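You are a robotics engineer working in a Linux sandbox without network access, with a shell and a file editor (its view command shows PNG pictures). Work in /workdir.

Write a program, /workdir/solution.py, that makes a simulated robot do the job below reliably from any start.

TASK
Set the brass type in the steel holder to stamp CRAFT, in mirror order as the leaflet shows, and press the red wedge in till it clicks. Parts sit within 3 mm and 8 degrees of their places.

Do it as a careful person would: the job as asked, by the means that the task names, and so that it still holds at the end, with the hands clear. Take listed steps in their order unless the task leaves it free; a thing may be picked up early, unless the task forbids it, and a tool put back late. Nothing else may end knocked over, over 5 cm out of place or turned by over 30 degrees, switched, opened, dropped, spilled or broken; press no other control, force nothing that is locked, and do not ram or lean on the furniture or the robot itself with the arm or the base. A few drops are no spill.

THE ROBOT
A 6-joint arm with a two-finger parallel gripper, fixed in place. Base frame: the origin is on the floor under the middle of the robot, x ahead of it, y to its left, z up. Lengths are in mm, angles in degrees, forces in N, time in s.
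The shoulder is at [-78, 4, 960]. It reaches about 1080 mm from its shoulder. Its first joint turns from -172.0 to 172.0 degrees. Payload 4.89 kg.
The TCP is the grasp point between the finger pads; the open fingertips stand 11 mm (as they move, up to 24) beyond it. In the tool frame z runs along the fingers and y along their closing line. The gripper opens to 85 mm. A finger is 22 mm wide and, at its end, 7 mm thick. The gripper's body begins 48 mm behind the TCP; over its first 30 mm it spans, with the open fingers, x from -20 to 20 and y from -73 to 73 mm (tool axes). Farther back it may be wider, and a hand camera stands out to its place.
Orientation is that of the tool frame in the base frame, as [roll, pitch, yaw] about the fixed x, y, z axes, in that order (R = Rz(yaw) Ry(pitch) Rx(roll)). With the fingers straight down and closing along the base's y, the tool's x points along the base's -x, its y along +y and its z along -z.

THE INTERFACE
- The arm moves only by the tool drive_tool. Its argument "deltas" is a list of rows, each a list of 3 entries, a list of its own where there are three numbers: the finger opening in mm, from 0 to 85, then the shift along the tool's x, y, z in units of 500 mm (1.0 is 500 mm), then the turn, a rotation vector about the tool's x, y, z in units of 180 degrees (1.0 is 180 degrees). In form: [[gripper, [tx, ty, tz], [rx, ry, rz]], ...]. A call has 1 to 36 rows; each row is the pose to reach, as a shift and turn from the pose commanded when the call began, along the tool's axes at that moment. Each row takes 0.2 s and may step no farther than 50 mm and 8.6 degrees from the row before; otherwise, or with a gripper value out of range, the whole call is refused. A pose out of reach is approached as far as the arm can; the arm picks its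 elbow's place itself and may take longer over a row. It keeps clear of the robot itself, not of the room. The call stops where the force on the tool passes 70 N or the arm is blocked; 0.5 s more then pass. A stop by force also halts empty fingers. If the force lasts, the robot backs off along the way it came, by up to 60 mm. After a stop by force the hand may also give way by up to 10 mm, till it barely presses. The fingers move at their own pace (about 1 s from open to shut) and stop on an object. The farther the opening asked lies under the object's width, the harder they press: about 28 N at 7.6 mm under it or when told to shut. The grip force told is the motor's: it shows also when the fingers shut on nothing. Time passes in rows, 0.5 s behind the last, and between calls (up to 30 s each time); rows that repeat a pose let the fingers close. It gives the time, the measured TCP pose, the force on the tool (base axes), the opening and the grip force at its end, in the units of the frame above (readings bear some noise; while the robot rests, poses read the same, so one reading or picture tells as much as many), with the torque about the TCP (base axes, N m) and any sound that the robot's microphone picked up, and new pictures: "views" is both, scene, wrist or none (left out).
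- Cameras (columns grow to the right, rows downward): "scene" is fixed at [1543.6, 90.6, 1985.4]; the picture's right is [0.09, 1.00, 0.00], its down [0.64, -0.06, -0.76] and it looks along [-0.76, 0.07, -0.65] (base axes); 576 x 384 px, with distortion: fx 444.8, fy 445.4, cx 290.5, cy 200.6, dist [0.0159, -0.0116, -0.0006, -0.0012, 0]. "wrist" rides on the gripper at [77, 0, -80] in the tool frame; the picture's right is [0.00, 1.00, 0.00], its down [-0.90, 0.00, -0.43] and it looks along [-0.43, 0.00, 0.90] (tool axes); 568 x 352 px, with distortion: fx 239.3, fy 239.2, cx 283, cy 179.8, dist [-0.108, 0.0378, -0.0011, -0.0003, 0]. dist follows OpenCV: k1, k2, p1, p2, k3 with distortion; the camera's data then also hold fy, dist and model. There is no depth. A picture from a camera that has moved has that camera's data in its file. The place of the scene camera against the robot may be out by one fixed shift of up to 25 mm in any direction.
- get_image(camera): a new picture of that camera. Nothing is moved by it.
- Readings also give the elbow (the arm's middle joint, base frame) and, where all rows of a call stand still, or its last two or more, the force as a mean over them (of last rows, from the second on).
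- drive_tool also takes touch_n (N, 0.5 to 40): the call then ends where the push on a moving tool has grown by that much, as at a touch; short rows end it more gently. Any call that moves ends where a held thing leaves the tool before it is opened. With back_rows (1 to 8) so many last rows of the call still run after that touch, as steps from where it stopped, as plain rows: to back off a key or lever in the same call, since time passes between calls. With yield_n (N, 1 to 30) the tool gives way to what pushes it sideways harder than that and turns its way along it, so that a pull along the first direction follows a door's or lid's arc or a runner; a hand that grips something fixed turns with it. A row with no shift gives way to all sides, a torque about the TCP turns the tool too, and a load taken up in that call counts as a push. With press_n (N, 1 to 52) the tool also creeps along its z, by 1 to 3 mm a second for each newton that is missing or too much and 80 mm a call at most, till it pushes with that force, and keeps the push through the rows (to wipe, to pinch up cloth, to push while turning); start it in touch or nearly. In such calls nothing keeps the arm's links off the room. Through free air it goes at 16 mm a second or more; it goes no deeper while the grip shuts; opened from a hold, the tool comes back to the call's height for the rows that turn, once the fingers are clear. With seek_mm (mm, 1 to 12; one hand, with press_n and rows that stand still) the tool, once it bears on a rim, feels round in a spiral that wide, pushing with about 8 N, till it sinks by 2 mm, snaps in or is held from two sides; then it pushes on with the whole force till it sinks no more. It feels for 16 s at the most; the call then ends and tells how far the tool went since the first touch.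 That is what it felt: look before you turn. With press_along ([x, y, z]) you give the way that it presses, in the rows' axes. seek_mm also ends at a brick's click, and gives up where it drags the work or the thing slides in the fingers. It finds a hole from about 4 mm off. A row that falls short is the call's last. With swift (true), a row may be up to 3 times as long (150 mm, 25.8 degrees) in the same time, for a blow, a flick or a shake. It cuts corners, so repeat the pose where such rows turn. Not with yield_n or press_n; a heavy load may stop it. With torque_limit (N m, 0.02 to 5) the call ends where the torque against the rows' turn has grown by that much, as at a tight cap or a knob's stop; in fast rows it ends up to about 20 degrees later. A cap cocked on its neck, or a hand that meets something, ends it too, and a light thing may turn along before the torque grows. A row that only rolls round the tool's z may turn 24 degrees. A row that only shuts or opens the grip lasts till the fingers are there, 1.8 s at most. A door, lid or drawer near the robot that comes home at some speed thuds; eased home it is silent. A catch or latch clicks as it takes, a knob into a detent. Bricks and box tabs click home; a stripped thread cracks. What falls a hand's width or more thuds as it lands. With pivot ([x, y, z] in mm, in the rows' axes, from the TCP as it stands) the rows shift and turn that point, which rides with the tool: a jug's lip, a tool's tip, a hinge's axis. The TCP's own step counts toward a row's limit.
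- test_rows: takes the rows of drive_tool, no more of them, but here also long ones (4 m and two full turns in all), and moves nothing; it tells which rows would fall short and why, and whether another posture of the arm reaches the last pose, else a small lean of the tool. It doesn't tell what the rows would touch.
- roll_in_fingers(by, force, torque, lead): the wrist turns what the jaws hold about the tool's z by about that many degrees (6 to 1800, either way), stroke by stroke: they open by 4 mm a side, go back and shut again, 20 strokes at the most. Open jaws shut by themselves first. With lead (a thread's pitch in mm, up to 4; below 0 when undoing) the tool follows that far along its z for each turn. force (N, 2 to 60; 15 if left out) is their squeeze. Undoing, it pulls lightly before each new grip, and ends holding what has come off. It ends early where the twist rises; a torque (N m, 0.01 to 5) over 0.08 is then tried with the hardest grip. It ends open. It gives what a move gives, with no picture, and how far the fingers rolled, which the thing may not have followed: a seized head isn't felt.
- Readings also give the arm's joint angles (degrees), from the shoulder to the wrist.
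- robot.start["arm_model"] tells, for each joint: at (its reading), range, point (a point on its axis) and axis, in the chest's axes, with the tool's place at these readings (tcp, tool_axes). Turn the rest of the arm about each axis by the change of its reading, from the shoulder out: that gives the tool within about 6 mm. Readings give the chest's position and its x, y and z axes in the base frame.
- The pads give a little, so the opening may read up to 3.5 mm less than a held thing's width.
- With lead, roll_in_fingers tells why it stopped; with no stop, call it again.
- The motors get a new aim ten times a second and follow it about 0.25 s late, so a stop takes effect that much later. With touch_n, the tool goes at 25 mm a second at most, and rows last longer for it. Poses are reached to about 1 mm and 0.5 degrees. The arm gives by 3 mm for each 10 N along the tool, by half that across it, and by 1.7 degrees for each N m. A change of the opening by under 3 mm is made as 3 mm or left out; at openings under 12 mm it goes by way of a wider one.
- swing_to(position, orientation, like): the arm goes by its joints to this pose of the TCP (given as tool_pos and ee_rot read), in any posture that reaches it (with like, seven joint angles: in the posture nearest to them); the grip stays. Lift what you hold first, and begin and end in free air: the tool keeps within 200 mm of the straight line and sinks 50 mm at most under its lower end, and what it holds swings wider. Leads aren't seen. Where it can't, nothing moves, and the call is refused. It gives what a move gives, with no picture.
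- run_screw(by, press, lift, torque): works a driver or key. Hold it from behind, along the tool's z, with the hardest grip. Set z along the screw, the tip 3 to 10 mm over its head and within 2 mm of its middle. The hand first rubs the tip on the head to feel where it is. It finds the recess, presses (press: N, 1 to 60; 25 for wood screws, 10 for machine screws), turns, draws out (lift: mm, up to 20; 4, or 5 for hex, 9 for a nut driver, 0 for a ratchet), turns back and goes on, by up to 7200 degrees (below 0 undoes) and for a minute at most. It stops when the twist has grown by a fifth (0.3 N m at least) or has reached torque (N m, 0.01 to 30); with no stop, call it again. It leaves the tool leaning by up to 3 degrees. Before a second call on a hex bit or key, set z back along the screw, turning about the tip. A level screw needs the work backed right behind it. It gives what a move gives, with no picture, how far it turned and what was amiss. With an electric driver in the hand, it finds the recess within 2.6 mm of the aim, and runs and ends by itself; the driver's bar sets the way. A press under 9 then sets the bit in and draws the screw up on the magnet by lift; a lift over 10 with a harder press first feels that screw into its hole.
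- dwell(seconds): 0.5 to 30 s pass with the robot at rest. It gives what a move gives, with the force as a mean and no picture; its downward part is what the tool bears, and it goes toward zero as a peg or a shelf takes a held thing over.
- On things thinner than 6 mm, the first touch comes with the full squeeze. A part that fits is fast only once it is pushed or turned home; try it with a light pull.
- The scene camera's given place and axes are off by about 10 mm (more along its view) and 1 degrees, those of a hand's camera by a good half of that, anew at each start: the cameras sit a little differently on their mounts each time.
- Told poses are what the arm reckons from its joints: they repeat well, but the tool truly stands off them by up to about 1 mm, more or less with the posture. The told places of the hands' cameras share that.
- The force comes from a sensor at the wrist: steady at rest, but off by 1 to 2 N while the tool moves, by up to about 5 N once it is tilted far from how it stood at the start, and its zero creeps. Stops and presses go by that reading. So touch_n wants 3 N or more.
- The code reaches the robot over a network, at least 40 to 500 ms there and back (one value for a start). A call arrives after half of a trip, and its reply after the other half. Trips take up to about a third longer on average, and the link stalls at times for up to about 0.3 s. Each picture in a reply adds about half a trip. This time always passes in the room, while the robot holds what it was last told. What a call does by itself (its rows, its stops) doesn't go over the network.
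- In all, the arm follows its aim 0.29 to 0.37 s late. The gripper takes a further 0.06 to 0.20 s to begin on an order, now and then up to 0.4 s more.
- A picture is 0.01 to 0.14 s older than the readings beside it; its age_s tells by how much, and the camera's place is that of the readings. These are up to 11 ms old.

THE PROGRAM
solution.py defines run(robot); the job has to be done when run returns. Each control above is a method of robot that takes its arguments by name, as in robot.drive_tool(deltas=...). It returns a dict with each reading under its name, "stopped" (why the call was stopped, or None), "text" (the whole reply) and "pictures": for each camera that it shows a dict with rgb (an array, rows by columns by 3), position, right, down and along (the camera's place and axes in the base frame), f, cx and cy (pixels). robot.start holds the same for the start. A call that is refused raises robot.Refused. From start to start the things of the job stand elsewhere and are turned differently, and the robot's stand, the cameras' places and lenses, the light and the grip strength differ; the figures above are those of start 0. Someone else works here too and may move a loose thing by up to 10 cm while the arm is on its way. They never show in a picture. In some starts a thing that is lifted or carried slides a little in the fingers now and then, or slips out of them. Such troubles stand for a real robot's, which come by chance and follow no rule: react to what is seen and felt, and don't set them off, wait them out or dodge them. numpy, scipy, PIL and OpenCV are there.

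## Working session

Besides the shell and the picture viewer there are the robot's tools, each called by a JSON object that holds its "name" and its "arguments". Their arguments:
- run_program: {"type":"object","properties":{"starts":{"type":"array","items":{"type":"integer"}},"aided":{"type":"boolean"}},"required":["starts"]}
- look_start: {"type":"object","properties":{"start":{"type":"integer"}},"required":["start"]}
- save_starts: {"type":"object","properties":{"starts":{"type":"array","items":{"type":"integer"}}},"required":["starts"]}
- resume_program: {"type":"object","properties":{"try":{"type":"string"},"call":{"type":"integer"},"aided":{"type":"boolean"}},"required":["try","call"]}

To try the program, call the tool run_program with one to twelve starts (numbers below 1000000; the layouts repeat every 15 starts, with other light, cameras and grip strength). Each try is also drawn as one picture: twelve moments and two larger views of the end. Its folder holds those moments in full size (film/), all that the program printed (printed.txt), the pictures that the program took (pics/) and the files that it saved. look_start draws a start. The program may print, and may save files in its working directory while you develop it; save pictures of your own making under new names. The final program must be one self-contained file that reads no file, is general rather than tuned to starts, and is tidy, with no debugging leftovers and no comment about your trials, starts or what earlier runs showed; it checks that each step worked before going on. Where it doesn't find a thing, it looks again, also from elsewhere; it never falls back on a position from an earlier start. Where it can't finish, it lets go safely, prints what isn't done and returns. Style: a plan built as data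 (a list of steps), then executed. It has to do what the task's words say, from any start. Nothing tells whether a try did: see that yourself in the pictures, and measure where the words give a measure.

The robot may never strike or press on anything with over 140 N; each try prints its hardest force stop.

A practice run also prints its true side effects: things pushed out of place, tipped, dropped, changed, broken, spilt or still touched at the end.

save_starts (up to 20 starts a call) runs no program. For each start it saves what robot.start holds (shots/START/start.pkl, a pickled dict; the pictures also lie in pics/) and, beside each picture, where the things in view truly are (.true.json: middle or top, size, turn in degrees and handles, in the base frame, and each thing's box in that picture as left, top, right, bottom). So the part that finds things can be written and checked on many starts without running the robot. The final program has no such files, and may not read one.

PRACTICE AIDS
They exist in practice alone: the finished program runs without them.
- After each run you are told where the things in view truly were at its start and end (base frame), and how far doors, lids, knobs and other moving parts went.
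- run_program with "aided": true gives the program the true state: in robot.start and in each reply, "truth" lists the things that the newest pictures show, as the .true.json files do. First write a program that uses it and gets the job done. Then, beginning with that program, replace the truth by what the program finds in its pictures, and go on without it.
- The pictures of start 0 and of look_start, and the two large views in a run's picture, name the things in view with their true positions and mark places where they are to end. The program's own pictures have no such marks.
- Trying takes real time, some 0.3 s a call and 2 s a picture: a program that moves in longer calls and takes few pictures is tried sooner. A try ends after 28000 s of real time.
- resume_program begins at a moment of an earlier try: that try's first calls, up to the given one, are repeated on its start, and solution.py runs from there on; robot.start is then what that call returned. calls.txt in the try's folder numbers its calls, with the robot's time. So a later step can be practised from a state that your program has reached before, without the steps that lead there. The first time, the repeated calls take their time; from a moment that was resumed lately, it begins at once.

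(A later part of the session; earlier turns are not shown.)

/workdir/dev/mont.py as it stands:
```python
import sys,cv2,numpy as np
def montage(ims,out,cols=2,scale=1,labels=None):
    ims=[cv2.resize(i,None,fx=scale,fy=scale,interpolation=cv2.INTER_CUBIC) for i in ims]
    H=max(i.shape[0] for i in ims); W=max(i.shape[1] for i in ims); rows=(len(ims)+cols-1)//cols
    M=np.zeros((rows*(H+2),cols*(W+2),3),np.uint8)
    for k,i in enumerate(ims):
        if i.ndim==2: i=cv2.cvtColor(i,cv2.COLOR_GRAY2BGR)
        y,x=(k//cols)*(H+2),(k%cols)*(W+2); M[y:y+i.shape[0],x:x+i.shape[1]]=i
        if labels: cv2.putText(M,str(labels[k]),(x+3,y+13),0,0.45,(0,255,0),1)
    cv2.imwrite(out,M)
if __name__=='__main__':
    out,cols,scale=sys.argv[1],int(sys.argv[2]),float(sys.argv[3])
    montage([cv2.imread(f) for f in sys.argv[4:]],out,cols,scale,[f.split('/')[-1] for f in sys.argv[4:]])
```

```bash
cd /workdir && cat dev/20_letters.py dev/30_holder.py
```

```text
def sample(image, pixels):
    pixels = np.asarray(pixels, np.float32)
    flat = pixels.reshape(-1, pixels.shape[-2], 2)
    values = cv2.remap(image, flat[..., 0], flat[..., 1], cv2.INTER_LINEAR, borderMode=cv2.BORDER_REPLICATE)
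    return values.reshape(pixels.shape[:-1] + image.shape[2:])


class Grid:
    """A level square of cells round a middle; rows follow y and columns follow x."""

    def __init__(self, middle, half, cell):
        self.low, self.cell = np.asarray(middle[:2], float) - half, cell
        self.count = int(2 * half / cell) + 1

    def points(self, height):
        x, y = np.meshgrid(*(low + self.cell * np.arange(self.count) for low in self.low))
        return np.stack([x, y, np.full_like(x, height)], -1)

    def index(self, points):
        return (np.asarray(points)[..., :2] - self.low) / self.cell

    def point(self, row, column, height):
        return np.r_[self.low + self.cell * np.array([column, row]), height]

    def plan(self, view, image, height):
        """The image as seen from straight above, and the cells that it covers."""
        points = self.points(height)
        pixels = view.project(points)
        covered = (sample(view.shown(), pixels) > 0.5) & ((points - view.eye) @ view.pose[:3, 2] > 20)
        return sample(image, pixels), covered


LEVEL, FREE = (9, 9, 0, 0, 0, 30), (20, 20, 20, 12, 12, 12)


def fit_pose(misfit, pose, slack, yaw=0.0, steps=12):
    """Moves a pose to where the misfit is least. slack is how far it may shift and turn, in level axes at yaw."""
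    slack = np.asarray(slack, float)
    free = np.flatnonzero(slack)
    axes = shift(*pose[:3, 3]) @ turn(z=yaw)
    local = inverse(axes) @ pose

    def moved(values):
        six = np.zeros(6)
        six[free] = values
        return axes @ nudge(six) @ local

    def residuals(values):
        return np.r_[misfit(moved(values)), values / slack[free]]

    values, damping = np.zeros(len(free)), 1e-3
    now = residuals(values)
    for _ in range(steps):
        slopes = np.array([residuals(values + 0.1 * unit) - residuals(values - 0.1 * unit)
                           for unit in np.eye(len(free))]).T / 0.2
        curvature = slopes.T @ slopes
        for _ in range(6):
            step = -np.linalg.solve(curvature + damping * np.diag(np.diag(curvature)), slopes.T @ now)
            then = residuals(values + step)
            if then @ then < now @ now:
                values, now, damping = values + step, then, damping / 3
                break
            damping = damping * 8 + 0.01
        else:
            break
        if np.abs(step).max() < 0.02:
            break
    return moved(values)


# ---------------------------------------------------------------- the type

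WORD = "CRAFT"
TYPE_BODY, TYPE_HEIGHT, STROKE = 22.0, 23.0, 3.2
TYPE_WIDTH = {"C": 17.6, "R": 19.0, "A": 20.4, "F": 13.1, "T": 16.2, "E": 14.0, "G": 22.0, "J": 12.0}
# The middle lines of the mirrored glyphs. The spare sorts are known too, so as not to be mistaken.
STROKES = {
    "C": [[(-6.4, 4.5), (-3.0, 7.0), (-0.1, 7.45), (2.65, 6.6), (4.75, 4.5), (5.9, 1.6),
           (5.9, -1.6), (4.75, -4.5), (2.65, -6.6), (-0.1, -7.45), (-3.0, -7.0), (-6.4, -4.5)]],
    "R": [[(6.6, -9.0), (6.6, 7.4), (-1.9, 7.4), (-4.6, 6.4), (-6.1, 4.4), (-6.1, 2.2), (-4.9, 0.5),
           (-2.6, -0.7), (6.6, -0.7)], [(0.1, -0.5), (-8.0, -8.7)]],
    "A": [[(-8.2, -8.8), (0.0, 7.4), (8.2, -8.8)], [(-5.1, -3.35), (5.1, -3.35)]],
    "F": [[(3.7, -9.0), (3.7, 7.4), (-5.3, 7.4)], [(3.7, 0.2), (-3.9, 0.2)]],
    "T": [[(-6.8, 7.4), (6.8, 7.4)], [(0.0, 7.4), (0.0, -9.0)]],
    "E": [[(-6.0, 7.4), (4.4, 7.4), (4.4, -7.4), (-6.0, -7.4)], [(4.4, 0.2), (-4.2, 0.2)]],
    "G": [[(-7.0, 5.1), (-2.3, 7.3), (1.6, 7.3), (5.4, 5.8), (8.1, 2.3), (8.1, -2.1), (5.6, -5.6), (1.9, -7.3),
           (-2.1, -7.4), (-5.6, -5.9), (-8.0, -3.3), (-8.0, -0.4), (-0.2, -0.4)]],
    "J": [[(-3.2, 9.0), (-3.2, -4.7), (-1.9, -7.0), (0.2, -7.5), (2.2, -6.2), (3.2, -2.5)]],
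}
FACE = shift(z=TYPE_HEIGHT / 2)
GLYPH_GRID = Grid((0, 0), 16, 0.1)


@functools.lru_cache(maxsize=None)
def glyph(letter, blur):
    """The glyph on GLYPH_GRID, blurred by so many mm."""
    image = np.zeros((GLYPH_GRID.count, GLYPH_GRID.count), np.float32)
    for stroke in map(np.array, STROKES[letter]):
        for a, b in zip(stroke[:-1], stroke[1:]):
            side = np.array([a[1] - b[1], b[0] - a[0]]) * STROKE / 2 / norm(b - a)
            bar = GLYPH_GRID.index([a + side, b + side, b - side, a - side])
            cv2.fillConvexPoly(image, np.round(bar).astype(np.int32), 1.0)
        for column, row in np.round(GLYPH_GRID.index(stroke)[1:-1]).astype(int).tolist():
            cv2.circle(image, (column, row), int(STROKE / 2 / GLYPH_GRID.cell), 1.0, -1)
    return cv2.GaussianBlur(image, (0, 0), blur / GLYPH_GRID.cell)


def standard(values):
    values = values - values.mean()
    return values / (norm(values) + 1e-6)


def shine(view):
    return np.sqrt(view.rgb[..., :2].mean(-1) + 4)


def glyph_misfit(view, letter, pose):
    """A function of the sort's pose: how the picture differs from the glyph, as a vector of length 0 to 2."""
    half = np.array([TYPE_WIDTH[letter], TYPE_BODY]) / 2 - 1.0
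    x, y = np.meshgrid(*(np.linspace(-h, h, int(3.5 * h)) for h in half))
    points = np.c_[x.ravel(), y.ravel(), np.zeros(x.size)]
    blur = round(0.8 * norm(pose[:3, 3] - view.eye) / view.focal[0], 1)
    expected = standard(sample(glyph(letter, max(blur, 0.3)), GLYPH_GRID.index(points)))
    image, camera = shine(view), view.pose
    return lambda at: standard(sample(image, view.project(place(at @ FACE, points), camera))) - expected


def fit_letter(views, letter, pose, slack=LEVEL, yaw=0.0):
    """The sort's pose that fits its glyph best, and the correlation there."""
    misfits = [glyph_misfit(view, letter, pose) for view in views]
    pose = fit_pose(lambda at: 60 * np.concatenate([misfit(at) for misfit in misfits]), pose, slack, yaw)
    return pose, 1 - np.mean([norm(misfit(pose)) ** 2 for misfit in misfits]) / 2


@functools.lru_cache(maxsize=None)
def glyph_bank(blur):
    """Every glyph at every ten degrees on a patch of 1 mm cells: names, patterns and faces."""
    patch = Grid((0, 0), 14, 1.0).points(0).reshape(-1, 3)
    names, patterns, faces = [], [], []
    for letter, yaw in itertools.product(STROKES, range(0, 360, 10)):
        local = place(turn(z=-yaw), patch)
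        face = (np.abs(local[:, :2]) < np.array([TYPE_WIDTH[letter], TYPE_BODY]) / 2 - 0.6).all(1)
        pattern = np.zeros(len(patch))
        pattern[face] = standard(sample(glyph(letter, blur), GLYPH_GRID.index(local[face])))
        names.append((letter, yaw))
        patterns.append(pattern)
        faces.append(face)
    return names, np.float32(patterns).T, np.float32(faces).T


def find_letters(view, height, middle=None, half=None, least=0.72):
    """The glyphs that face up at about this height, as (letter, pose, correlation), best first."""
    drop = view.eye[2] - height
    if middle is None:
        middle, half = view.eye + 0.2 * drop * view.pose[:3, 2], 1.1 * drop
    grid = Grid(middle, half, 1.0)
    image, covered = grid.plan(view, shine(view), height)
    gold = grid.plan(view, (view.rgb[..., 1] - view.rgb[..., 2]) / (view.rgb[..., 1] + 12), height)[0]
    brightest, darkest = (morph(image, np.ones((13, 13))) for morph in (cv2.dilate, cv2.erode))
    stroke = (image - cv2.morphologyEx(image, cv2.MORPH_OPEN, np.ones((7, 7))) > 0.18 * image) & (gold > 0.15)
    likely = (darkest < 0.72 * brightest) & (cv2.blur(np.float32(stroke), (17, 17)) > 0.12)
    likely &= cv2.erode(np.uint8(covered), np.ones((19, 19))) > 0
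    rows, columns = np.nonzero(likely[14:-14, 14:-14])
    if not len(rows):
        return []
    names, patterns, faces = glyph_bank(round(0.6 + 0.5 * drop / view.focal[0], 1))
    windows = np.lib.stride_tricks.sliding_window_view(image - image.mean(), (29, 29))
    scores = []
    for first in range(0, len(rows), 4000):
        patches = windows[rows[first:first + 4000], columns[first:first + 4000]].reshape(-1, 29 * 29)
        spread = patches ** 2 @ faces - (patches @ faces) ** 2 / faces.sum(0)
        scores.append(patches @ patterns / np.sqrt(np.maximum(spread, 1.0)))
    scores = np.concatenate(scores)
    best, found = scores.max(1), []
    while best.max() > least - 0.15 and len(found) < 20:
        k = best.argmax()
        near = np.hypot(rows - rows[k], columns - columns[k])
        rivals = np.flatnonzero(near < 4)
        fits = []
        for letter in STROKES:
            own = [i for i, name in enumerate(names) if name[0] == letter]
            table = scores[np.ix_(rivals, own)]
            if table.max() > best[k] - 0.12:
                i, j = np.unravel_index(table.argmax(), table.shape)
                point = grid.point(rows[rivals[i]] + 14, columns[rivals[i]] + 14, height - TYPE_HEIGHT / 2)
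                fits.append((letter, *fit_letter([view], letter, shift(*point) @ turn(z=names[own[j]][1]))))
        found.append(max(fits, key=lambda fit: fit[2]))
        best[near < 11] = 0
    return sorted((fit for fit in found if fit[2] > least), key=lambda fit: -fit[2])


# ---------------------------------------------------------------- the holder
# Its frame lies in the middle of its top, with x along the slot towards the word's first letter.

HOLDER = np.array([131.0, 60.0, 24.0])
SLOT_LENGTH, SLOT_DEPTH, SEAM = 103.0, 10.0, 11.9


@functools.lru_cache(maxsize=None)
def holder_edges():
    """Points on the lines of the holder's top, their normals, and whether each is a seam or an outline."""
    x, y = HOLDER[:2] / 2
    lines = [(0, y, x - 3, False), (1, x, y - 3, False), (0, SEAM, x - 3, True), (1, SLOT_LENGTH / 2 + 0.6, 9, True)]
    edges = [(np.roll([along, side * offset], axis), np.roll([0, side], axis), seam)
             for axis, offset, half, seam in lines for side in (1, -1) for along in np.linspace(-half, half, int(half / 2))]
    points, normals, seams = map(np.array, zip(*edges))
    return np.c_[points, np.zeros(len(edges))], np.c_[normals, np.zeros(len(edges))], seams


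def find_holders(views, height, grid):
    """Likely poses of the holder with its top at this height, best first."""
    tensor, count = np.zeros((grid.count, grid.count, 3), np.float32), 0
    for view in views:
        image, covered = grid.plan(view, cv2.GaussianBlur(np.sqrt(view.rgb + 4), (0, 0), 0.7), height)
        covered = cv2.erode(np.uint8(covered), np.ones((5, 5)))
        gx, gy = cv2.Sobel(image, -1, 1, 0) / 8, cv2.Sobel(image, -1, 0, 1) / 8
        moments = np.stack([(gx * gx).mean(-1), (gx * gy).mean(-1), (gy * gy).mean(-1)], -1)
        moments = cv2.GaussianBlur(moments, (0, 0), 0.8)
        tensor += moments / (moments[..., :1] + moments[..., 2:] + 0.03) * covered[..., None]
        count = count + covered
    tensor /= np.maximum(count, 1.5)[..., None]
    points, normals, seams = holder_edges()
    kinds = 2 * seams + (normals[:, 0] != 0)
    patch, yaws, scores = Grid((0, 0), 40 * grid.cell, grid.cell), np.arange(0, 180, 4), []
    for yaw in yaws:
        c, s = bearing(2 * yaw)[:2]
        lengthwise = -c * (tensor[..., 0] - tensor[..., 2]) - 2 * s * tensor[..., 1]
        score = 1
        for kind, sign, weight in ((0, 1, 0.35), (1, -1, 0.2), (2, 1, 0.35), (3, -1, 0.1)):
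            for side in (1, -1):
                chosen = points[(kinds == kind) & (normals.sum(1) == side)]
                kernel = np.zeros((patch.count, patch.count), np.float32)
                kernel[tuple(np.int32(np.round(patch.index(place(turn(z=yaw), chosen)))).T[::-1])] = 1 / len(chosen)
                score = score * np.maximum(cv2.filter2D(np.float32(sign * lengthwise), -1, kernel), 0.03) ** (weight / 2)
        scores.append(score)
    best, found = np.max(scores, 0), []
    for _ in range(4):
        row, column = np.unravel_index(best.argmax(), best.shape)
        yaw = yaws[np.argmax([score[row, column] for score in scores])]
        found.append((shift(*grid.point(row, column, height)) @ turn(z=yaw), best[row, column]))
        cv2.circle(best, (int(column), int(row)), int(30 / grid.cell), 0, -1)
    return found


def edge_sightings(view, pose, reach, blocks):
    """The lines of the holder's top that should show, and where the picture has them: index, point and weight."""
    points, normals, seams = holder_edges()
    offsets, along = np.arange(-reach - 2, reach + 2.01, 0.25), np.cross(normals, UP)
    strips = (points[:, None, None] + normals[:, None, None] * offsets[:, None]
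              + along[:, None, None] * np.arange(-2.0, 2.1)[:, None, None])
    pixels = view.project(place(pose, strips))
    profiles = sample(np.sqrt(view.rgb + 4), pixels).mean(1)
    step = np.linalg.norm(profiles[:, 11:-5] - profiles[:, 5:-11], axis=-1) / 1.7
    grey = profiles.mean(-1)
    groove = np.minimum(grey[:, 2:-14], grey[:, 14:-2]) - grey[:, 8:-8]
    strength = ndimage.gaussian_filter1d(np.where(seams[:, None], groove, step), 1.0, axis=1)
    peaks = strength >= 0.8 * strength.max(1, keepdims=True)
    offset = (peaks * offsets[8:-8]).sum(1) / np.maximum(peaks.sum(1), 1)
    weight = np.clip(strength.max(1) / 0.5 - 0.3, 0, 1)
    index = np.flatnonzero(sample(view.shown(blocks), pixels).min((1, 2)) > 0.5)
    return index, place(pose, points + normals * offset[:, None])[index], weight[index]


def fit_holder(views, pose, blocks=()):
    """The holder's pose that fits its lines best, and the share of the lines that the pictures bear out."""
    points, normals, _ = holder_edges()
    for reach in (6, 4, 2, 1.25):
        index, seen, weight = map(np.concatenate, zip(*(edge_sightings(view, pose, reach, blocks) for view in views)))

        def errors(at):
            return ((place(inverse(at), seen) - points[index]) * normals[index]).sum(1)

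        pose = fit_pose(lambda at: 4 * weight * reach * np.tanh(2 * errors(at) / reach), pose, (5, 5, 0, 0, 0, 5))
    return pose, (weight * (np.abs(errors(pose)) < 0.8)).sum() / max(len(index), 0.4 * len(points))
```

```bash
cd /workdir && cat dev/30_parts.py dev/40_relief.py dev/load.py
```

```text
# ---------------------------------------------------------------- loose parts in any position
# A part's frame lies in its middle. Upright, z points up and the part goes into the slot along x.

WEDGE = "wedge"
RESTS = [turn(), turn(x=180), turn(x=90), turn(y=90), turn(x=-90), turn(y=-90)]


@dataclass
class Part:
    name: str
    pose: np.ndarray = None
    sure: bool = False

    @property
    def size(self):
        return np.array([16.0, 21.0, 30.0] if self.name == WEDGE else [TYPE_WIDTH[self.name], TYPE_BODY, TYPE_HEIGHT])

    def shape(self):
        """Its corners. The wedge narrows at its lower end."""
        x, y, z = self.size / 2
        if self.name == WEDGE:
            return np.r_[corners((-x, -y, 5 - z), (x, y, z)), corners((2.5 - x, -y, -z), (x - 2.5, y, -z))[::2]]
        return corners((-x, -y, -z), (x, y, z - 1))

    def foot(self, pose):
        return place(pose, self.shape)[:, 2].min()

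    def resting(self, pose, height):
        return shift(z=height - self.foot(pose)) @ pose

    def colour(self, view):
        """Above 0 where a picture has this part's colour: red, or brass."""
        red, green, blue = cv2.split(cv2.GaussianBlur(view.rgb, (0, 0), 0.6))
        if self.name == WEDGE:
            return 0.5 * red - green - 3
        return np.minimum(0.44 * green - blue - 2, 3 * np.minimum(green - 0.48 * red, 0.79 * red - green))


def depth_inside(outline, pixels):
    """How far each pixel lies inside the convex hull of the outline."""
    hull = outline[cv2.convexHull(np.float32(outline), returnPoints=False).ravel()]
    edges = np.roll(hull, -1, 0) - hull
    normals = edges[:, ::-1] * [-1, 1] / (np.linalg.norm(edges, axis=1, keepdims=True) + 1e-9)
    return (normals @ pixels.T - (hull * normals).sum(1)[:, None]).min(0)


def outline_misfit(view, part, middle, blocks=()):
    """A function of the part's pose: how the picture's colour differs from the part's, in units of its area."""
    colour, camera = part.colour(view), view.pose
    high, low = (morph(colour, np.ones((5, 5))) for morph in (cv2.dilate, cv2.erode))
    cover = np.where((high > 3) & (low < 0), (colour - low) / (high - low + 1e-6), colour > 3)
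    scale = view.focal[0] / ((middle - view.eye) @ camera[:3, 2])
    pixels = view.project(middle) + scale * Grid((0, 0), 27, 1.0).points(0)[..., :2].reshape(-1, 2)
    pixels = pixels[sample(view.shown(blocks), pixels) > 0.5]
    if not len(pixels):
        return lambda at: np.zeros(0)
    seen = sample(cv2.GaussianBlur(np.float32(cover), (0, 0), 0.5 * scale), pixels)
    soft = 1.6 * scale + 1

    def misfit(at):
        outline = view.project(place(at, part.shape), camera)
        depth = depth_inside(outline, pixels)
        if part.name != WEDGE and (camera[:3, 3] - at[:3, 3]) @ at[:3, 2] > TYPE_HEIGHT / 2:
            depth = np.minimum(depth, -depth_inside(outline[1::2], pixels))
        return (np.clip(0.5 + depth / soft, 0, 1) - seen) / 22

    return misfit


def fit_outline(misfits, pose, slack, yaw=0.0):
    """The pose that fits the part's outlines best, and the mean misfit there."""
    pose = fit_pose(lambda at: 80 * np.concatenate([misfit(at) for misfit in misfits]), pose, slack, yaw)
    return pose, np.mean([norm(misfit(pose)) ** 2 for misfit in misfits])


def guess_pose(views, part, middle, blocks=()):
    """Tries the part on each of its sides round about this point. Returns poses and misfits, best first."""
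    misfits = [outline_misfit(view, part, middle, blocks) for view in views]
    fits = []
    for rest in RESTS[:4]:
        poses = [shift(*middle) @ turn(z=yaw) @ rest for yaw in range(0, 360 if tilt(rest) % 180 else 180, 15)]
        costs = np.array([sum(norm(misfit(pose)) ** 2 for misfit in misfits) for pose in poses])
        for k in np.flatnonzero((costs <= np.roll(costs, 1)) & (costs <= np.roll(costs, -1))):
            fits.append(fit_outline(misfits, poses[k], FREE))
    best = min(fits, key=lambda fit: fit[1])[0]
    fits += [fit_outline(misfits, best @ turn(*half), FREE) for half in ((180, 0, 0), (0, 0, 90))]
    return sorted(fits, key=lambda fit: fit[1])


def blobs(view, part, height, blocks=()):
    """The middles of the patches that have the part's colour and about its size, put at this height."""
    mask = np.uint8(part.colour(view) > 3) & np.uint8(view.shown(blocks))
    _, _, stats, pixels = cv2.connectedComponentsWithStats(cv2.morphologyEx(mask, cv2.MORPH_OPEN, np.ones((2, 2))))
    if len(pixels) < 2:
        return []
    points = view.ground(pixels[1:], height)
    areas = stats[1:, cv2.CC_STAT_AREA] * ((points - view.eye) @ view.pose[:3, 2] / view.focal[0]) ** 2
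    return list(points[(areas > 120) & (areas < 2200)])


def crossing(views, points):
    """Where the rays from the cameras through these points come closest, and by how much they miss it."""
    rays = [(point - view.eye) / norm(point - view.eye) for view, point in zip(views, points)]
    across = np.array([np.eye(3) - np.outer(ray, ray) for ray in rays])
    middle = np.linalg.solve(across.sum(0) + 1e-4 * np.eye(3), np.einsum("kij,kj->i", across, points) + 1e-4 * points[0])
    return middle, max(norm(a @ (middle - point)) for a, point in zip(across, points))


def fit_mount(sightings, height):
    """The camera's error of place, and the height of the glyphs, from (view, letter, pixel) sightings."""
    pairs = np.array([(i, j) for i, j in itertools.combinations(range(len(sightings)), 2)
                      if sightings[i][1] == sightings[j][1]])
    mount = sightings[0][0].mount

    def gaps(values):
        mount[:] = values[:6]
        points = np.array([view.ground(pixel, values[6])[0, :2] for view, _, pixel in sightings])
        return points[pairs[:, 0]] - points[pairs[:, 1]]

    values = np.r_[mount, height]
    for scale in (15, 8, 4, 2, 1):
        weights = 1 / (1 + (gaps(values) ** 2).sum(1, keepdims=True) / scale ** 2)
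        values = least_squares(lambda v: np.r_[(weights * gaps(v)).ravel(), v[:6] / (10, 10, 10, 1, 1, 1)], values).x
    return values[6], np.percentile(np.linalg.norm(gaps(values), axis=1), 40)


# ---------------------------------------------------------------- the bench

USUAL_HEIGHT = 750.0    # only to aim the first pictures; the bench's own height is measured
LEVELS = np.array([7, 10, 13, 16, 20, 25, 30, 36, 45, 55, 70, 90, 120, 160, 210, 270, 400])


def relief(left, right):
    """Points on the edges that two pictures, taken side by side at one height, both show."""
    baseline, focal = right.eye - left.eye, left.focal[0]
    u, v = np.meshgrid(np.arange(-480.0, 260), np.arange(-340.0, 340))
    rays = place(turn(z=heading(baseline)), np.stack([u / focal, v / focal, -np.ones_like(u)], -1))
    images, masks = [], []
    for view in (left, right):
        pixels = view.project(view.eye + rays)
        images.append(np.uint8(15 * sample(shine(view), pixels)))
        masks.append(cv2.erode(sample(view.shown(), pixels), np.ones((13, 13))) > 0.5)
    matcher = cv2.StereoSGBM_create(16, 192, 7, 400, 3000, disp12MaxDiff=1, uniquenessRatio=15,
                                    speckleWindowSize=150, speckleRange=1)
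    disparity = matcher.compute(*images) / 16
    edge = cv2.blur(np.abs(cv2.Sobel(np.float32(images[0]), -1, 1, 0)) / 8, (3, 3)) > 3.5
    rows, columns = np.nonzero(edge & masks[0] & (disparity > 16))
    disparity = disparity[rows, columns]
    columns_right = np.int32(np.round(columns - disparity))
    windows = [np.lib.stride_tricks.sliding_window_view(np.pad(image, 5), (11, 11)) for image in images]
    a, b = (np.float32(w[rows, c]).reshape(-1, 121) for w, c in zip(windows, (columns, columns_right)))
    a, b = a - a.mean(1, keepdims=True), b - b.mean(1, keepdims=True)
    alike = (a * b).sum(1) > 0.8 * np.sqrt((a * a).sum(1) * (b * b).sum(1))
    points = left.eye + rays[rows, columns] * (focal * norm(baseline) / disparity)[:, None]
    return points[alike & masks[1][rows, columns_right]]


def likely_areas(view, arm):
    """Where the scene camera sees clusters of brass and red specks on a plain top within reach, best first."""
    ground = cv2.medianBlur(np.uint8(view.rgb), 15).astype(np.float32)
    shade = (view.rgb + 5) / (ground + 5)
    plain = cv2.blur(np.float32(np.abs(shade - 1).max(-1) < 0.15), (21, 21)) > 0.62
    speck = (shade[..., 2] < 0.55) & (shade[..., 0] > 1.45 * shade[..., 2]) & plain & (ground[..., 1] > 70)
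    _, _, stats, pixels = cv2.connectedComponentsWithStats(np.uint8(speck))
    small = (stats[:, cv2.CC_STAT_AREA] >= 5) & (stats[:, 2:4].max(1) < 16)
    points = view.ground(np.r_[pixels[small], [view.centre]], USUAL_HEIGHT)[:-1]
    points, areas = [point for point in points if 400 < arm.outward(point)[1] < 1080], []
    while points:
        cluster = max(([p for p in points if norm(p - point) < 280] for point in points), key=len)
        if len(cluster) > 1:
            areas.append((np.min(cluster, 0) + np.max(cluster, 0)) / 2)
        points = [p for p in points if norm(p - np.mean(cluster, 0)) > 330]
    return areas


class Bench:
    """What stands on the bench: the holder and the loose parts as blocks, all else as a relief."""

    def __init__(self, middle, height, points, foot):
        self.middle, self.height, self.foot = middle, height, foot
        self.grid = Grid(middle, 600, 2.0)
        self.parts = {name: Part(name) for name in [*STROKES, WEDGE]}
        self.holder = None
        self.firm = []
        self.points = points[(points[:, 2] > height - 20) & (points[:, 2] < height + 320)]
        self.chart()

    def chart(self):
        """Works out how far each cell is from what rises above each level. Tall things may rise on, out of sight."""
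        points = self.points - self.height * UP
        tall = points[points[:, 2] > 70][::5]
        away = (tall - self.foot) * [1, 1, 0]
        rising = away / np.linalg.norm(away, axis=1, keepdims=True) + 1.6 * UP
        points = np.concatenate([points] + [tall + step * rising for step in range(10, 200, 5)])
        column, row = np.round(self.grid.index(points)).T
        cells = (self.grid.count,) * 2, [(-0.5, self.grid.count - 0.5)] * 2
        total, count = (np.histogram2d(row, column, *cells, weights=w)[0] for w in (points[:, 2], None))
        tops = np.where(count > 1, total / np.maximum(count, 1), 0)
        aside = [cv2.distanceTransform(np.uint8(tops <= level), cv2.DIST_L2, 5) for level in LEVELS[:-1]]
        self.aside = np.minimum(np.stack(aside, -1), 100) * self.grid.cell

    def adopt(self, pose, size):
        """Takes a newly found block out of the relief, and notes that there is bench under it."""
        self.points = self.points[block_distance(pose, size, self.points) > 8]
        self.firm.append(pose[:2, 3])

    def blocks(self, without=None):
        parts = [part for part in self.parts.values() if part.pose is not None and part is not without]
        holder = [] if self.holder is None else [(self.holder @ shift(z=-HOLDER[2] / 2), HOLDER)]
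        return [(part.pose, part.size) for part in parts] + holder

    def screens(self, without=None):
        """The corners of the loose parts, a little enlarged, to blank them in a picture."""
        return [place(part.pose, corners(-part.size / 2 - 1.5, part.size / 2 + 1.5))
                for part in self.parts.values() if part.pose is not None and part is not without]

    def lateral(self, points):
        column, row = np.clip(np.round(self.grid.index(points)), 0, self.grid.count - 1).astype(int).T
        return self.aside[row, column]

    def is_print(self, point):
        """Whether what seems to lie at this point is a picture on something tall, such as the leaflet."""
        return self.lateral(point)[np.searchsorted(LEVELS, 45)] < 12

    def room(self, points, without=None):
        """How far each point is from the nearest thing on the bench."""
        lateral = self.lateral(points)
        above = np.maximum(points[:, 2:] - self.height - LEVELS[1:], 0)
        room = np.sqrt(((lateral + np.minimum(lateral, 2)) ** 2 + above ** 2).min(1))
        return np.min([room] + [block_distance(*block, points) for block in self.blocks(without)], 0)

    def spots(self, part):
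        """Clear places between the things, where there is sure to be bench."""
        hull = cv2.convexHull(np.float32(self.firm))
        points = Grid(self.middle, 450, 15.0).points(self.height + 5).reshape(-1, 3)
        points = points[[cv2.pointPolygonTest(hull, point[:2].tolist(), True) > 8 for point in points]]
        cost = (-np.minimum(self.room(points, part), 70) + 0.08 * np.linalg.norm(points - part.pose[:3, 3], axis=1)
                + 0.1 * np.abs(np.linalg.norm((points - self.foot)[:, :2], axis=1) - 730))
        chosen = []
        for point in points[np.argsort(cost)]:
            if len(chosen) < 8 and self.room(point[None], part)[0] > 26 and all(norm(point - c) > 40 for c in chosen):
                chosen.append(point)
        return chosen


def block_distance(pose, size, points):
    return np.linalg.norm(np.maximum(np.abs((points - pose[:3, 3]) @ pose[:3, :3]) - size / 2, 0), axis=1)
import pickle,sys,time,glob
sys.path.insert(0,'/workdir/dev')
from mont import montage
for f in sorted(glob.glob('/workdir/dev/[1-5]0_*.py')): exec(compile(open(f).read(),f,'exec'))
mounts=pickle.load(open('/workdir/data/learn.pkl','rb'))[1]
np.set_printoptions(suppress=True,precision=2,linewidth=170)
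def data(s):
    start,L=pickle.load(open(f'/workdir/data/{s}.pkl','rb')); T={t['name']:t for t in start['truth']}; out=[]
    for name,o,rep in L:
        for t in o['truth']: T[t['name']]=t
        out.append((name,View(o['pictures']['wrist'],mounts[s].copy(),tool_pose(rep),rep['finger_gap']),dict(T)))
    return start,out
def bgr(v): return np.uint8(v.rgb[...,::-1]).copy()
def crop(v,p,half=40,size=160):
    u=v.project(p); h=half*v.focal[0]/norm(p-v.eye)
    M=np.array([[2*h/size,0,u[0]-h],[0,2*h/size,u[1]-h]]); return cv2.warpAffine(bgr(v),M,(size,size),flags=cv2.INTER_CUBIC|cv2.WARP_INVERSE_MAP)
```

```bash
cd /workdir && cat dev/collect.py; cat dev/exp_wedge2.py
```

```text
import pickle
def run(robot):
    arm=Arm(robot); log=[]
    lens=inverse(arm.pose)@View(robot.start['pictures']['wrist']).told
    T={t['name']:t for t in robot.start['truth']}
    def snap(name):
        o=robot.get_image(camera='wrist'); log.append((name,o,arm.reply))
        for t in o['truth']: T[t['name']]=t
        q=arm.reply['joint angles']; P=arm.posture(arm.pose)
    def go(p,g=None):
        s=arm.move(p,opening=g)
        if s: print('STOP',s)
    def look(name,target,yaw,lean,dist,off=0):
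        for dy in (0,25,-25):
            R=hanging(yaw+dy,lean); cam=R@lens
            ray=(cam@turn(x=off))[:3,2]
            p=shift(*(np.array(target)-ray*dist-cam[:3,3]))@R
            p=arm.within_reach(p,22)
            if arm.reaches(p): break
        else: print('skip',name); return
        z=max(arm.aim[2,3],p[2,3],830)
        if arm.aim[2,3]<825: go(arm.within_reach(shift(z=830-arm.aim[2,3])@arm.aim,20))
        if p[2,3]<825: go(arm.within_reach(shift(z=830-p[2,3])@p,20))
        go(p); snap(name)
    names=['letter %s type'%c for c in 'craft']
    A=np.mean([T[n]['centre'] for n in names+['locking wedge']],0); az,r=arm.outward(A)
    go(arm.aim,0)
    for side in (1,-1):
        for k in (-1,0,1):
            p=arm.foot+bearing(az)*min(r,740)+bearing(az+90)*(130*k*side-40*side); p[2]=1000
            for b in (0,1):
                go(arm.within_reach(shift(*(p+bearing(az+90)*60*side*(b-.5)))@hanging(az+90*side,10),25)); snap('survey')
    go(arm.aim,OPEN)
    n=min(names,key=lambda n:abs(arm.outward(T[n]['centre'])[1]-680)); c=np.array(T[n]['centre'])+[0,0,11]; az=arm.outward(c)[0]
    for yaw,lean,d,off in ((-135,0,150,0),(-45,20,150,0),(45,0,150,0),(135,20,150,0),(90,-15,200,20),(0,0,220,15),(-90,-15,200,20)):
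        look('calib',c,az+180+yaw,lean,d,off)
    h=T['type holder']; c=np.array(h['centre'])+[0,0,12]
    for k in range(4): look('holder',c,h['yaw']+90*k,0,190 if k%2 else 175,12)
    for n in names:
        c=np.array(T[n]['centre'])+[0,0,11]; look(n,c,arm.outward(c)[0]+180,0,170,10)
    w=T['locking wedge']; c=np.array(w['centre']); az=arm.outward(c)[0]
    look('wedge',c,az+180,0,170,10)
    s=min((90,-90),key=lambda s:abs(wrap(w['yaw']+s-az-180)))
    look('wedge',c,w['yaw']+s,-15,130,0)
    look('wedge',c,w['yaw']+s,-25,110,-8)
    pickle.dump((robot.start,log),open('log.pkl','wb'))

import pickle
FLIP=180
def run(robot):
    arm=Arm(robot); log=[]
    T={t['name']:t for t in robot.start['truth']}
    def snap(name,cam='wrist'):
        o=robot.get_image(camera=cam); log.append((name,o,arm.reply))
        for t in o['truth']: T[t['name']]=t
        pickle.dump((robot.start,log),open('log.pkl','wb'))
    def say(n):
        r=arm.reply; print(n,np.round(r['tool_pos'],1),np.round(r['ft_force'],1),'gap',r['finger_gap'],r.get('heard'),(r['stopped'] or '')[:40])
    def go(p,g=None,**k):
        s=arm.move(p,opening=g,**k)
        if s: print('STOP',s)
    def best(opts): 
        ok=[p for p in opts if arm.reaches(p)]
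        return min(ok,key=lambda p:abs(arm.posture(p)[3]))
    h=T['type holder']; H=shift(*h['centre'][:2],0)@turn(z=h['yaw']+FLIP)
    x=51.5
    for c in 'CRAFT':
        w={"C": 17.6, "R": 19.0, "A": 20.4, "F": 13.1, "T": 16.2}[c]; n='letter %s type'%c.lower()
        for tr in range(5):
            t=T[n]; L=shift(*t['centre'][:2],0)@turn(z=t['yaw'])
            off=w/2-1.5-11
            G=[shift(off,0,775)@hanging(y) for y in (0,180)]
            goal=H@shift(x-w/2-5,0,14)
            G=[g for g in G if arm.reaches(L@g) and arm.reaches(goal@g)]; g=G[0]
            go(shift(z=60)@L@g,40); snap('above')
            if norm(np.array(T[n]['centre'])-t['centre'])>3: continue
            go(L@g)
            if arm.grip(0)>18:
                arm.slide(UP*48); go(shift(z=32)@goal@g); snap('over')
                if arm.gap>18: break
            arm.grip(40); arm.slide(UP*80); go(shift(z=100)@L@g); snap('again'); print(T[n])
        go(shift(z=12)@goal@g); arm.feel(-UP*10.5); arm.feel(H[:3,0]*9,3,0.5); arm.feel(-UP*5,4,.5); say(c)
        arm.grip(32); arm.slide(UP*45); x-=w
    n='locking wedge'
    t=T[n]; go(shift(*t['centre'][:2],860)@hanging(t['yaw']+180),40); snap('w'); t=T[n]; print(t)
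    # wedge frame: z from the tip to the head, y across 21
    W=shift(*t['centre'])@turn(z=t['yaw'])@turn(y=-90)
    g=inverse(W)@shift(*t['centre'])@shift(*(-bearing(t['yaw'])*4+UP*3))@hanging(t['yaw']+180,-30)@shift(z=-16)
    print('pick',arm.posture(W@g)[:4],(W@g)[:3,3])
    go(W@g@shift(z=-50)); snap('w pre'); go(W@g,stride=15); snap('w at'); snap('s','scene'); arm.grip(0); say('grip'); snap('w held')
    arm.slide(UP*50)
    spot=np.r_[t['centre'][:2],755]
    opts=[shift(*spot)@turn(z=y)@g for y in range(0,360,15)]
    opts=[p for p in opts if arm.reaches(p)]

    p=max([p for p in opts if arm.posture(p)[1]>60],key=lambda p:arm.posture(p)[4][:,2].min()-abs(arm.posture(p)[3])*.01)
    go(shift(z=50)@p); snap('w turned'); go(shift(z=6)@p,stride=15); arm.feel(-UP*10); say('down'); snap('s','scene'); snap('w down')
    arm.grip(40); go(arm.aim@shift(z=-40),stride=15); snap('w left'); arm.slide(UP*60); t=T[n]; print(t)
    W=shift(*t['centre'][:2],0)@turn(z=t['yaw']); goal=H@shift(-43.3,0,14)
    G=[(s,shift(-4.5,0,783)@hanging(y)) for y in (0,180) for s in (0,180)]
    s,g=min([(s,g) for s,g in G if arm.reaches(W@turn(z=s)@g) and arm.reaches(goal@g)],key=lambda a:abs(arm.posture(W@turn(z=a[0])@a[1])[3]))
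    go(shift(z=70)@W@turn(z=s)@g); snap('w up above'); go(W@turn(z=s)@g,stride=15); arm.grip(0); say('regrip'); arm.slide(UP*55)
    go(shift(z=30)@goal@g); snap('w over'); go(shift(z=14)@goal@g,stride=8); snap('w over2')
    for k in range(16):
        arm.slide(-UP*1)
        if arm.reply['ft_force'][2]>5: break
    say('in'); snap('w in'); print(T[n]); arm.grip(34); arm.slide(UP*30); snap('w free'); print(T[n]); arm.grip(0)
    p=shift(*T[n]['centre'][:2],T[n]['foot_top_z'][1]+24+5)@hanging(h['yaw']+90)
    p=best([p,p@turn(z=180)]); go(shift(z=15)@p); go(p); arm.feel(-UP*15); say('touch')
    for k in range(14):
        arm.slide(-UP*3); say('press')
        if arm.reply['ft_force'][2]>30: break
    arm.slide(UP*70); snap('end'); print(T[n])
```

```bash
cd /workdir && cat dev/exp_probe.py; cat dev/t_parts.py; cat dev/t_holder.py; cat dev/t_relief.py; cat dev/t_let.py; ls runs; cat shots/0/*.true.json | head -60
```

```text
import pickle
FLIP=0
def run(robot):
    arm=Arm(robot); log=[]
    T={t['name']:t for t in robot.start['truth']}
    def snap(name,cam='wrist'):
        o=robot.get_image(camera=cam); log.append((name,o,arm.reply))
        for t in o['truth']: T[t['name']]=t
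        pickle.dump((robot.start,log),open('log.pkl','wb'))
    def say(n):
        r=arm.reply; print(n,np.round(r['tool_pos'],1),np.round(r['ft_force'],1),'gap',r['finger_gap'],r.get('heard'),(r['stopped'] or '')[:40])
    def go(p,g=None,**k):
        s=arm.move(p,opening=g,**k)
        if s: print('STOP',s)
    def best(opts): 
        ok=[p for p in opts if arm.reaches(p)]
        return min(ok,key=lambda p:abs(arm.posture(p)[3]))
    h=T['type holder']; H=shift(*h['centre'][:2],0)@turn(z=h['yaw']+FLIP)
    x=51.5
    for c in '':
        w={"C": 17.6, "R": 19.0, "A": 20.4, "F": 13.1, "T": 16.2}[c]; n='letter %s type'%c.lower()
        for tr in range(5):
            t=T[n]; L=shift(*t['centre'][:2],0)@turn(z=t['yaw'])
            off=w/2-1.5-11
            G=[shift(off,0,775)@hanging(y) for y in (0,180)]
            goal=H@shift(x-w/2-5,0,14)
            G=[g for g in G if arm.reaches(L@g) and arm.reaches(goal@g)]; g=G[0]
            go(shift(z=60)@L@g,40); snap('above')
            if norm(np.array(T[n]['centre'])-t['centre'])>3: continue
            go(L@g)
            if arm.grip(0)>18:
                arm.slide(UP*48); go(shift(z=32)@goal@g); snap('over')
                if arm.gap>18: break
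            arm.grip(40); arm.slide(UP*80); go(shift(z=100)@L@g); snap('again'); print(T[n])
        go(shift(z=12)@goal@g); arm.feel(-UP*10.5); arm.feel(H[:3,0]*9,3,0.5); arm.feel(-UP*5,4,.5); say(c)
        arm.grip(32); arm.slide(UP*45); x-=w
    n='locking wedge'
    lens=inverse(arm.pose)@View(robot.start['pictures']['wrist']).told
    for yaw,x,y in ((0,60,0),(180,-60,0),(90,0,30),(-90,0,-30),(0,-50,0),(180,50,0)):
        R=hanging(h['yaw']+yaw,-20); cam=R@lens
        p=shift(*(place(H,[x,y,756])-(cam@turn(x=14))[:3,2]*120-cam[:3,3]))@R; p[2,3]=max(p[2,3],800)
        if arm.reaches(p): go(shift(z=50)@p); go(p); snap('side'); arm.slide(UP*50)
        else: print('skip',yaw)
    t=T[n]; go(shift(*t['centre'][:2],860)@hanging(t['yaw']+180),40); snap('w'); t=T[n]; print(t)
    # wedge frame: z from the tip to the head, y across 21
    W=shift(*t['centre'])@turn(z=t['yaw'])@turn(y=-90)
    g=inverse(W)@shift(*t['centre'])@shift(*(-bearing(t['yaw'])*4+UP*3))@hanging(t['yaw']+180,-30)@shift(z=-16)
    print('pick',arm.posture(W@g)[:4],(W@g)[:3,3])
    go(W@g@shift(z=-50)); snap('w pre'); go(W@g,stride=15); snap('w at'); snap('s','scene'); arm.grip(0); say('grip'); snap('w held')
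    arm.slide(UP*50)
    spot=np.r_[t['centre'][:2],755]
    opts=[shift(*spot)@turn(z=y)@g for y in range(0,360,15)]
    opts=[p for p in opts if arm.reaches(p)]

    p=max([p for p in opts if arm.posture(p)[1]>60],key=lambda p:arm.posture(p)[4][:,2].min()-abs(arm.posture(p)[3])*.01)
    go(shift(z=50)@p); snap('w turned'); go(shift(z=6)@p,stride=15); arm.feel(-UP*10); say('down'); snap('s','scene'); snap('w down')
    arm.grip(40); go(arm.aim@shift(z=-40),stride=15); snap('w left'); arm.slide(UP*60); t=T[n]; print(t)
    W=shift(*t['centre'][:2],0)@turn(z=t['yaw']); goal=H@shift(-43.3,0,14)
    G=[(s,shift(-4.5,0,783)@hanging(y)) for y in (0,180) for s in (0,180)]
    s,g=min([(s,g) for s,g in G if arm.reaches(W@turn(z=s)@g) and arm.reaches(goal@g)],key=lambda a:abs(arm.posture(W@turn(z=a[0])@a[1])[3]))
    go(shift(z=70)@W@turn(z=s)@g); snap('w up above'); go(W@turn(z=s)@g,stride=15); arm.grip(0); say('regrip'); arm.slide(UP*55)
    g0=g
    for flip in (0,180):
        for x in (-38,-40.5,-41.2,-42,-42.8,42.8):
            p=H@shift(x,0,14)@turn(z=flip)@g0
            go(shift(z=22)@p); go(shift(z=12)@p,stride=8); arm.feel(-UP*8,4,1); t=arm.feel(-UP*8,3,.5)
            print(flip,x,t,place(inverse(H),(arm.pose@inverse(g0))[:3,3]).round(1),arm.reply['ft_force'],arm.sounds)
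            arm.slide(UP*22,8)
    snap('end')
exec(open('/workdir/dev/load.py').read())
new={}
for s in range(15):
    start,D=data(s); m=np.zeros(6)
    for _,v,_ in D: v.mount=m
    t0=time.time(); S=[]
    for n,v,T in D:
        if n=='calib':
            for c,P,sc in find_letters(v,768,least=.8):
                t=T.get('letter %s type'%c.lower())
                if c in WORD and norm(P[:2,3]-t['centre'][:2])<40: S.append((v,c,v.project((P@FACE)[:3,3])))
    z,res=fit_mount(S,768); m1=m.copy()
    S2=[]
    for v,c,px in S:
        for c2,P,sc in find_letters(v,z,v.ground(px,z)[0],22,least=.8)[:1]: S2.append((v,c,v.project((P@FACE)[:3,3])))
    z2,res2=fit_mount(S2,z); new[s]=m.copy()
    T=D[5][2]; h=T['type holder']; H=shift(*h['centre'][:2],z2+1)@turn(z=h['yaw'])
    E=np.array([(inverse(H)@fit_holder([v],H)[0])[:2,3] for n,v,_ in D if n=='holder'])
    print(s,len(S),'z %.1f %.1f res %.2f %.2f'%(z,z2,res,res2),m,'d',m-mounts[s],'holder spread',np.ptp(E,axis=0),'mean',E.mean(0),'%.0fs'%(time.time()-t0))
    vs=[(v,T) for n,v,T in D if n=='wedge']; t=vs[-1][1]['locking wedge']; w=Part(WEDGE); c=np.array(t['centre']); vs=[v for v,T in vs if norm(np.array(T['locking wedge']['centre'])-c)<2]
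    B=[min(blobs(v,w,748),key=lambda p:norm(p-c)) for v in vs]; mid,miss=crossing(vs,B); t0=time.time()
    F=guess_pose(vs,w,mid)
    print('    wedge',len(vs),(mid-c).round(1),round(miss,1),(F[0][0][:3,3]-c).round(1),[(round(float(wrap(heading(-P[:3,2])-t['yaw']))),round(tilt(P)),round(float(abs(P[2,0])),1),round(float(q),3)) for P,q in F[:4]],'%.1fs'%(time.time()-t0))
pickle.dump(new,open('/workdir/data/mounts.pkl','wb'))
exec(open('/workdir/dev/load.py').read())
for s in range(15):
    start,D=data(s); T=D[5][2]; h=T['type holder']; H=shift(*h['centre'][:2],764)@turn(z=h['yaw'])
    def err(P):
        E=inverse(H)@P; return np.array([E[0,3],E[1,3],(heading(E[:3,0])+90)%180-90])
    mid=np.mean([t['centre'] for n,t in T.items() if 'type' in n],0); t0=time.time()
    F=find_holders([d[1] for d in D[:6]],764,Grid(mid,360,2)); t1=time.time()-t0
    vs=[v for n,v,_ in D if n=='holder']; R=[fit_holder([v],F[0][0]) for v in vs]
    bad=[fit_holder([D[k][1] for k in range(6)],f[0])[1] for f in F]
    print(s,'%.1fs'%t1,err(F[0][0]).round(0),np.array([f[1] for f in F]),np.array(bad),' '.join('%s %.2f'%(err(P).round(1),q) for P,q in R))
exec(open('/workdir/dev/load.py').read())
ims=[]
for s in (0,1,5,6,9,12):
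    start,D=data(s); t0=time.time()
    P=np.concatenate([relief(D[i][1],D[i+1][1]) for i in range(0,6,2)])
    T=D[5][2]; mid=np.mean([t['centre'] for n,t in T.items() if 'type' in n],0)
    g=Grid(mid,560,2); M=np.full((g.count,g.count),-100.); ij=np.int32(np.round(g.index(P))); ok=((ij>=0)&(ij<g.count)).all(1)
    np.maximum.at(M,(ij[ok,1],ij[ok,0]),P[ok,2]-740)
    h,e=np.histogram(P[:,2],np.arange(500,1000,4)); 
    for _,v,_ in D: v.mount[:]=0
    P0=np.concatenate([relief(D[i][1],D[i+1][1]) for i in range(0,6,2)]); h0,e=np.histogram(P0[:,2],np.arange(500,1000,4))
    print(s,len(P),e[ndimage.gaussian_filter1d(h*1.,2).argmax()],len(P0),e[ndimage.gaussian_filter1d(h0*1.,2).argmax()],time.time()-t0)
    im=cv2.applyColorMap(np.uint8(np.sqrt(np.clip((M+5)/280,0,1))*255),cv2.COLORMAP_TURBO); im[M<-50]=0; ims.append(im[::-1])
montage(ims,'pics/m.png',3,1)
import pickle,sys,time
sys.path.insert(0,'/workdir/dev')
from mont import montage
for f in ('10_base','20_letters'): exec(open(f'/workdir/dev/{f}.py').read())
mounts=pickle.load(open('/workdir/data/learn.pkl','rb'))[1]
allf={}
for s in range(15):
    start,L=pickle.load(open(f'/workdir/data/{s}.pkl','rb')); t0=time.time(); good={'survey':[],'near':[]}; bad=[]; T={}; seen={}
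    for i,(name,o,rep) in enumerate(L):
        for t in o['truth']: T[t['name']]=t
        if name=='survey' and i>=6: continue
        v=View(o['pictures']['wrist'],mounts[s]); F=find_letters(v,763,least=.6); allf[s,i]=F
        for c,P,sc in F:
            t=T.get('letter %s type'%c.lower())
            ok=t and norm(P[:2,3]-t['centre'][:2])<(8 if c in WORD else 20) and abs(wrap(heading(P[:3,0])-t['yaw']))<10
            if ok:
                if c in WORD:
                    good['survey' if name=='survey' else 'near'].append(sc)
                    if name=='survey': seen.setdefault(c,[]).append(sc)
            else: bad.append((round(float(sc),2),name[:3],c,min((round(norm(P[:2,3]-t['centre'][:2])),t['name'][:8]) for t in T.values())))
    print(s,round(time.time()-t0),{c:(len(x),round(float(max(x)),2)) for c,x in sorted(seen.items())},'near',len(good['near']),np.percentile(good['near'],[0,10,50]).round(2),'bad',len(bad),sorted(bad)[::-1][:3])
002_start0
003_start0
004_start13
005_start1
005_start2
005_start3
006_start0
006_start10
006_start11
006_start12
006_start13
006_start14
006_start4
006_start5
006_start6
006_start7
006_start8
006_start9
007_start13
008_start13
009_start13
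010_start3
011_start3
012_start3cat: 'shots/0/*.true.json': No such file or directory
```

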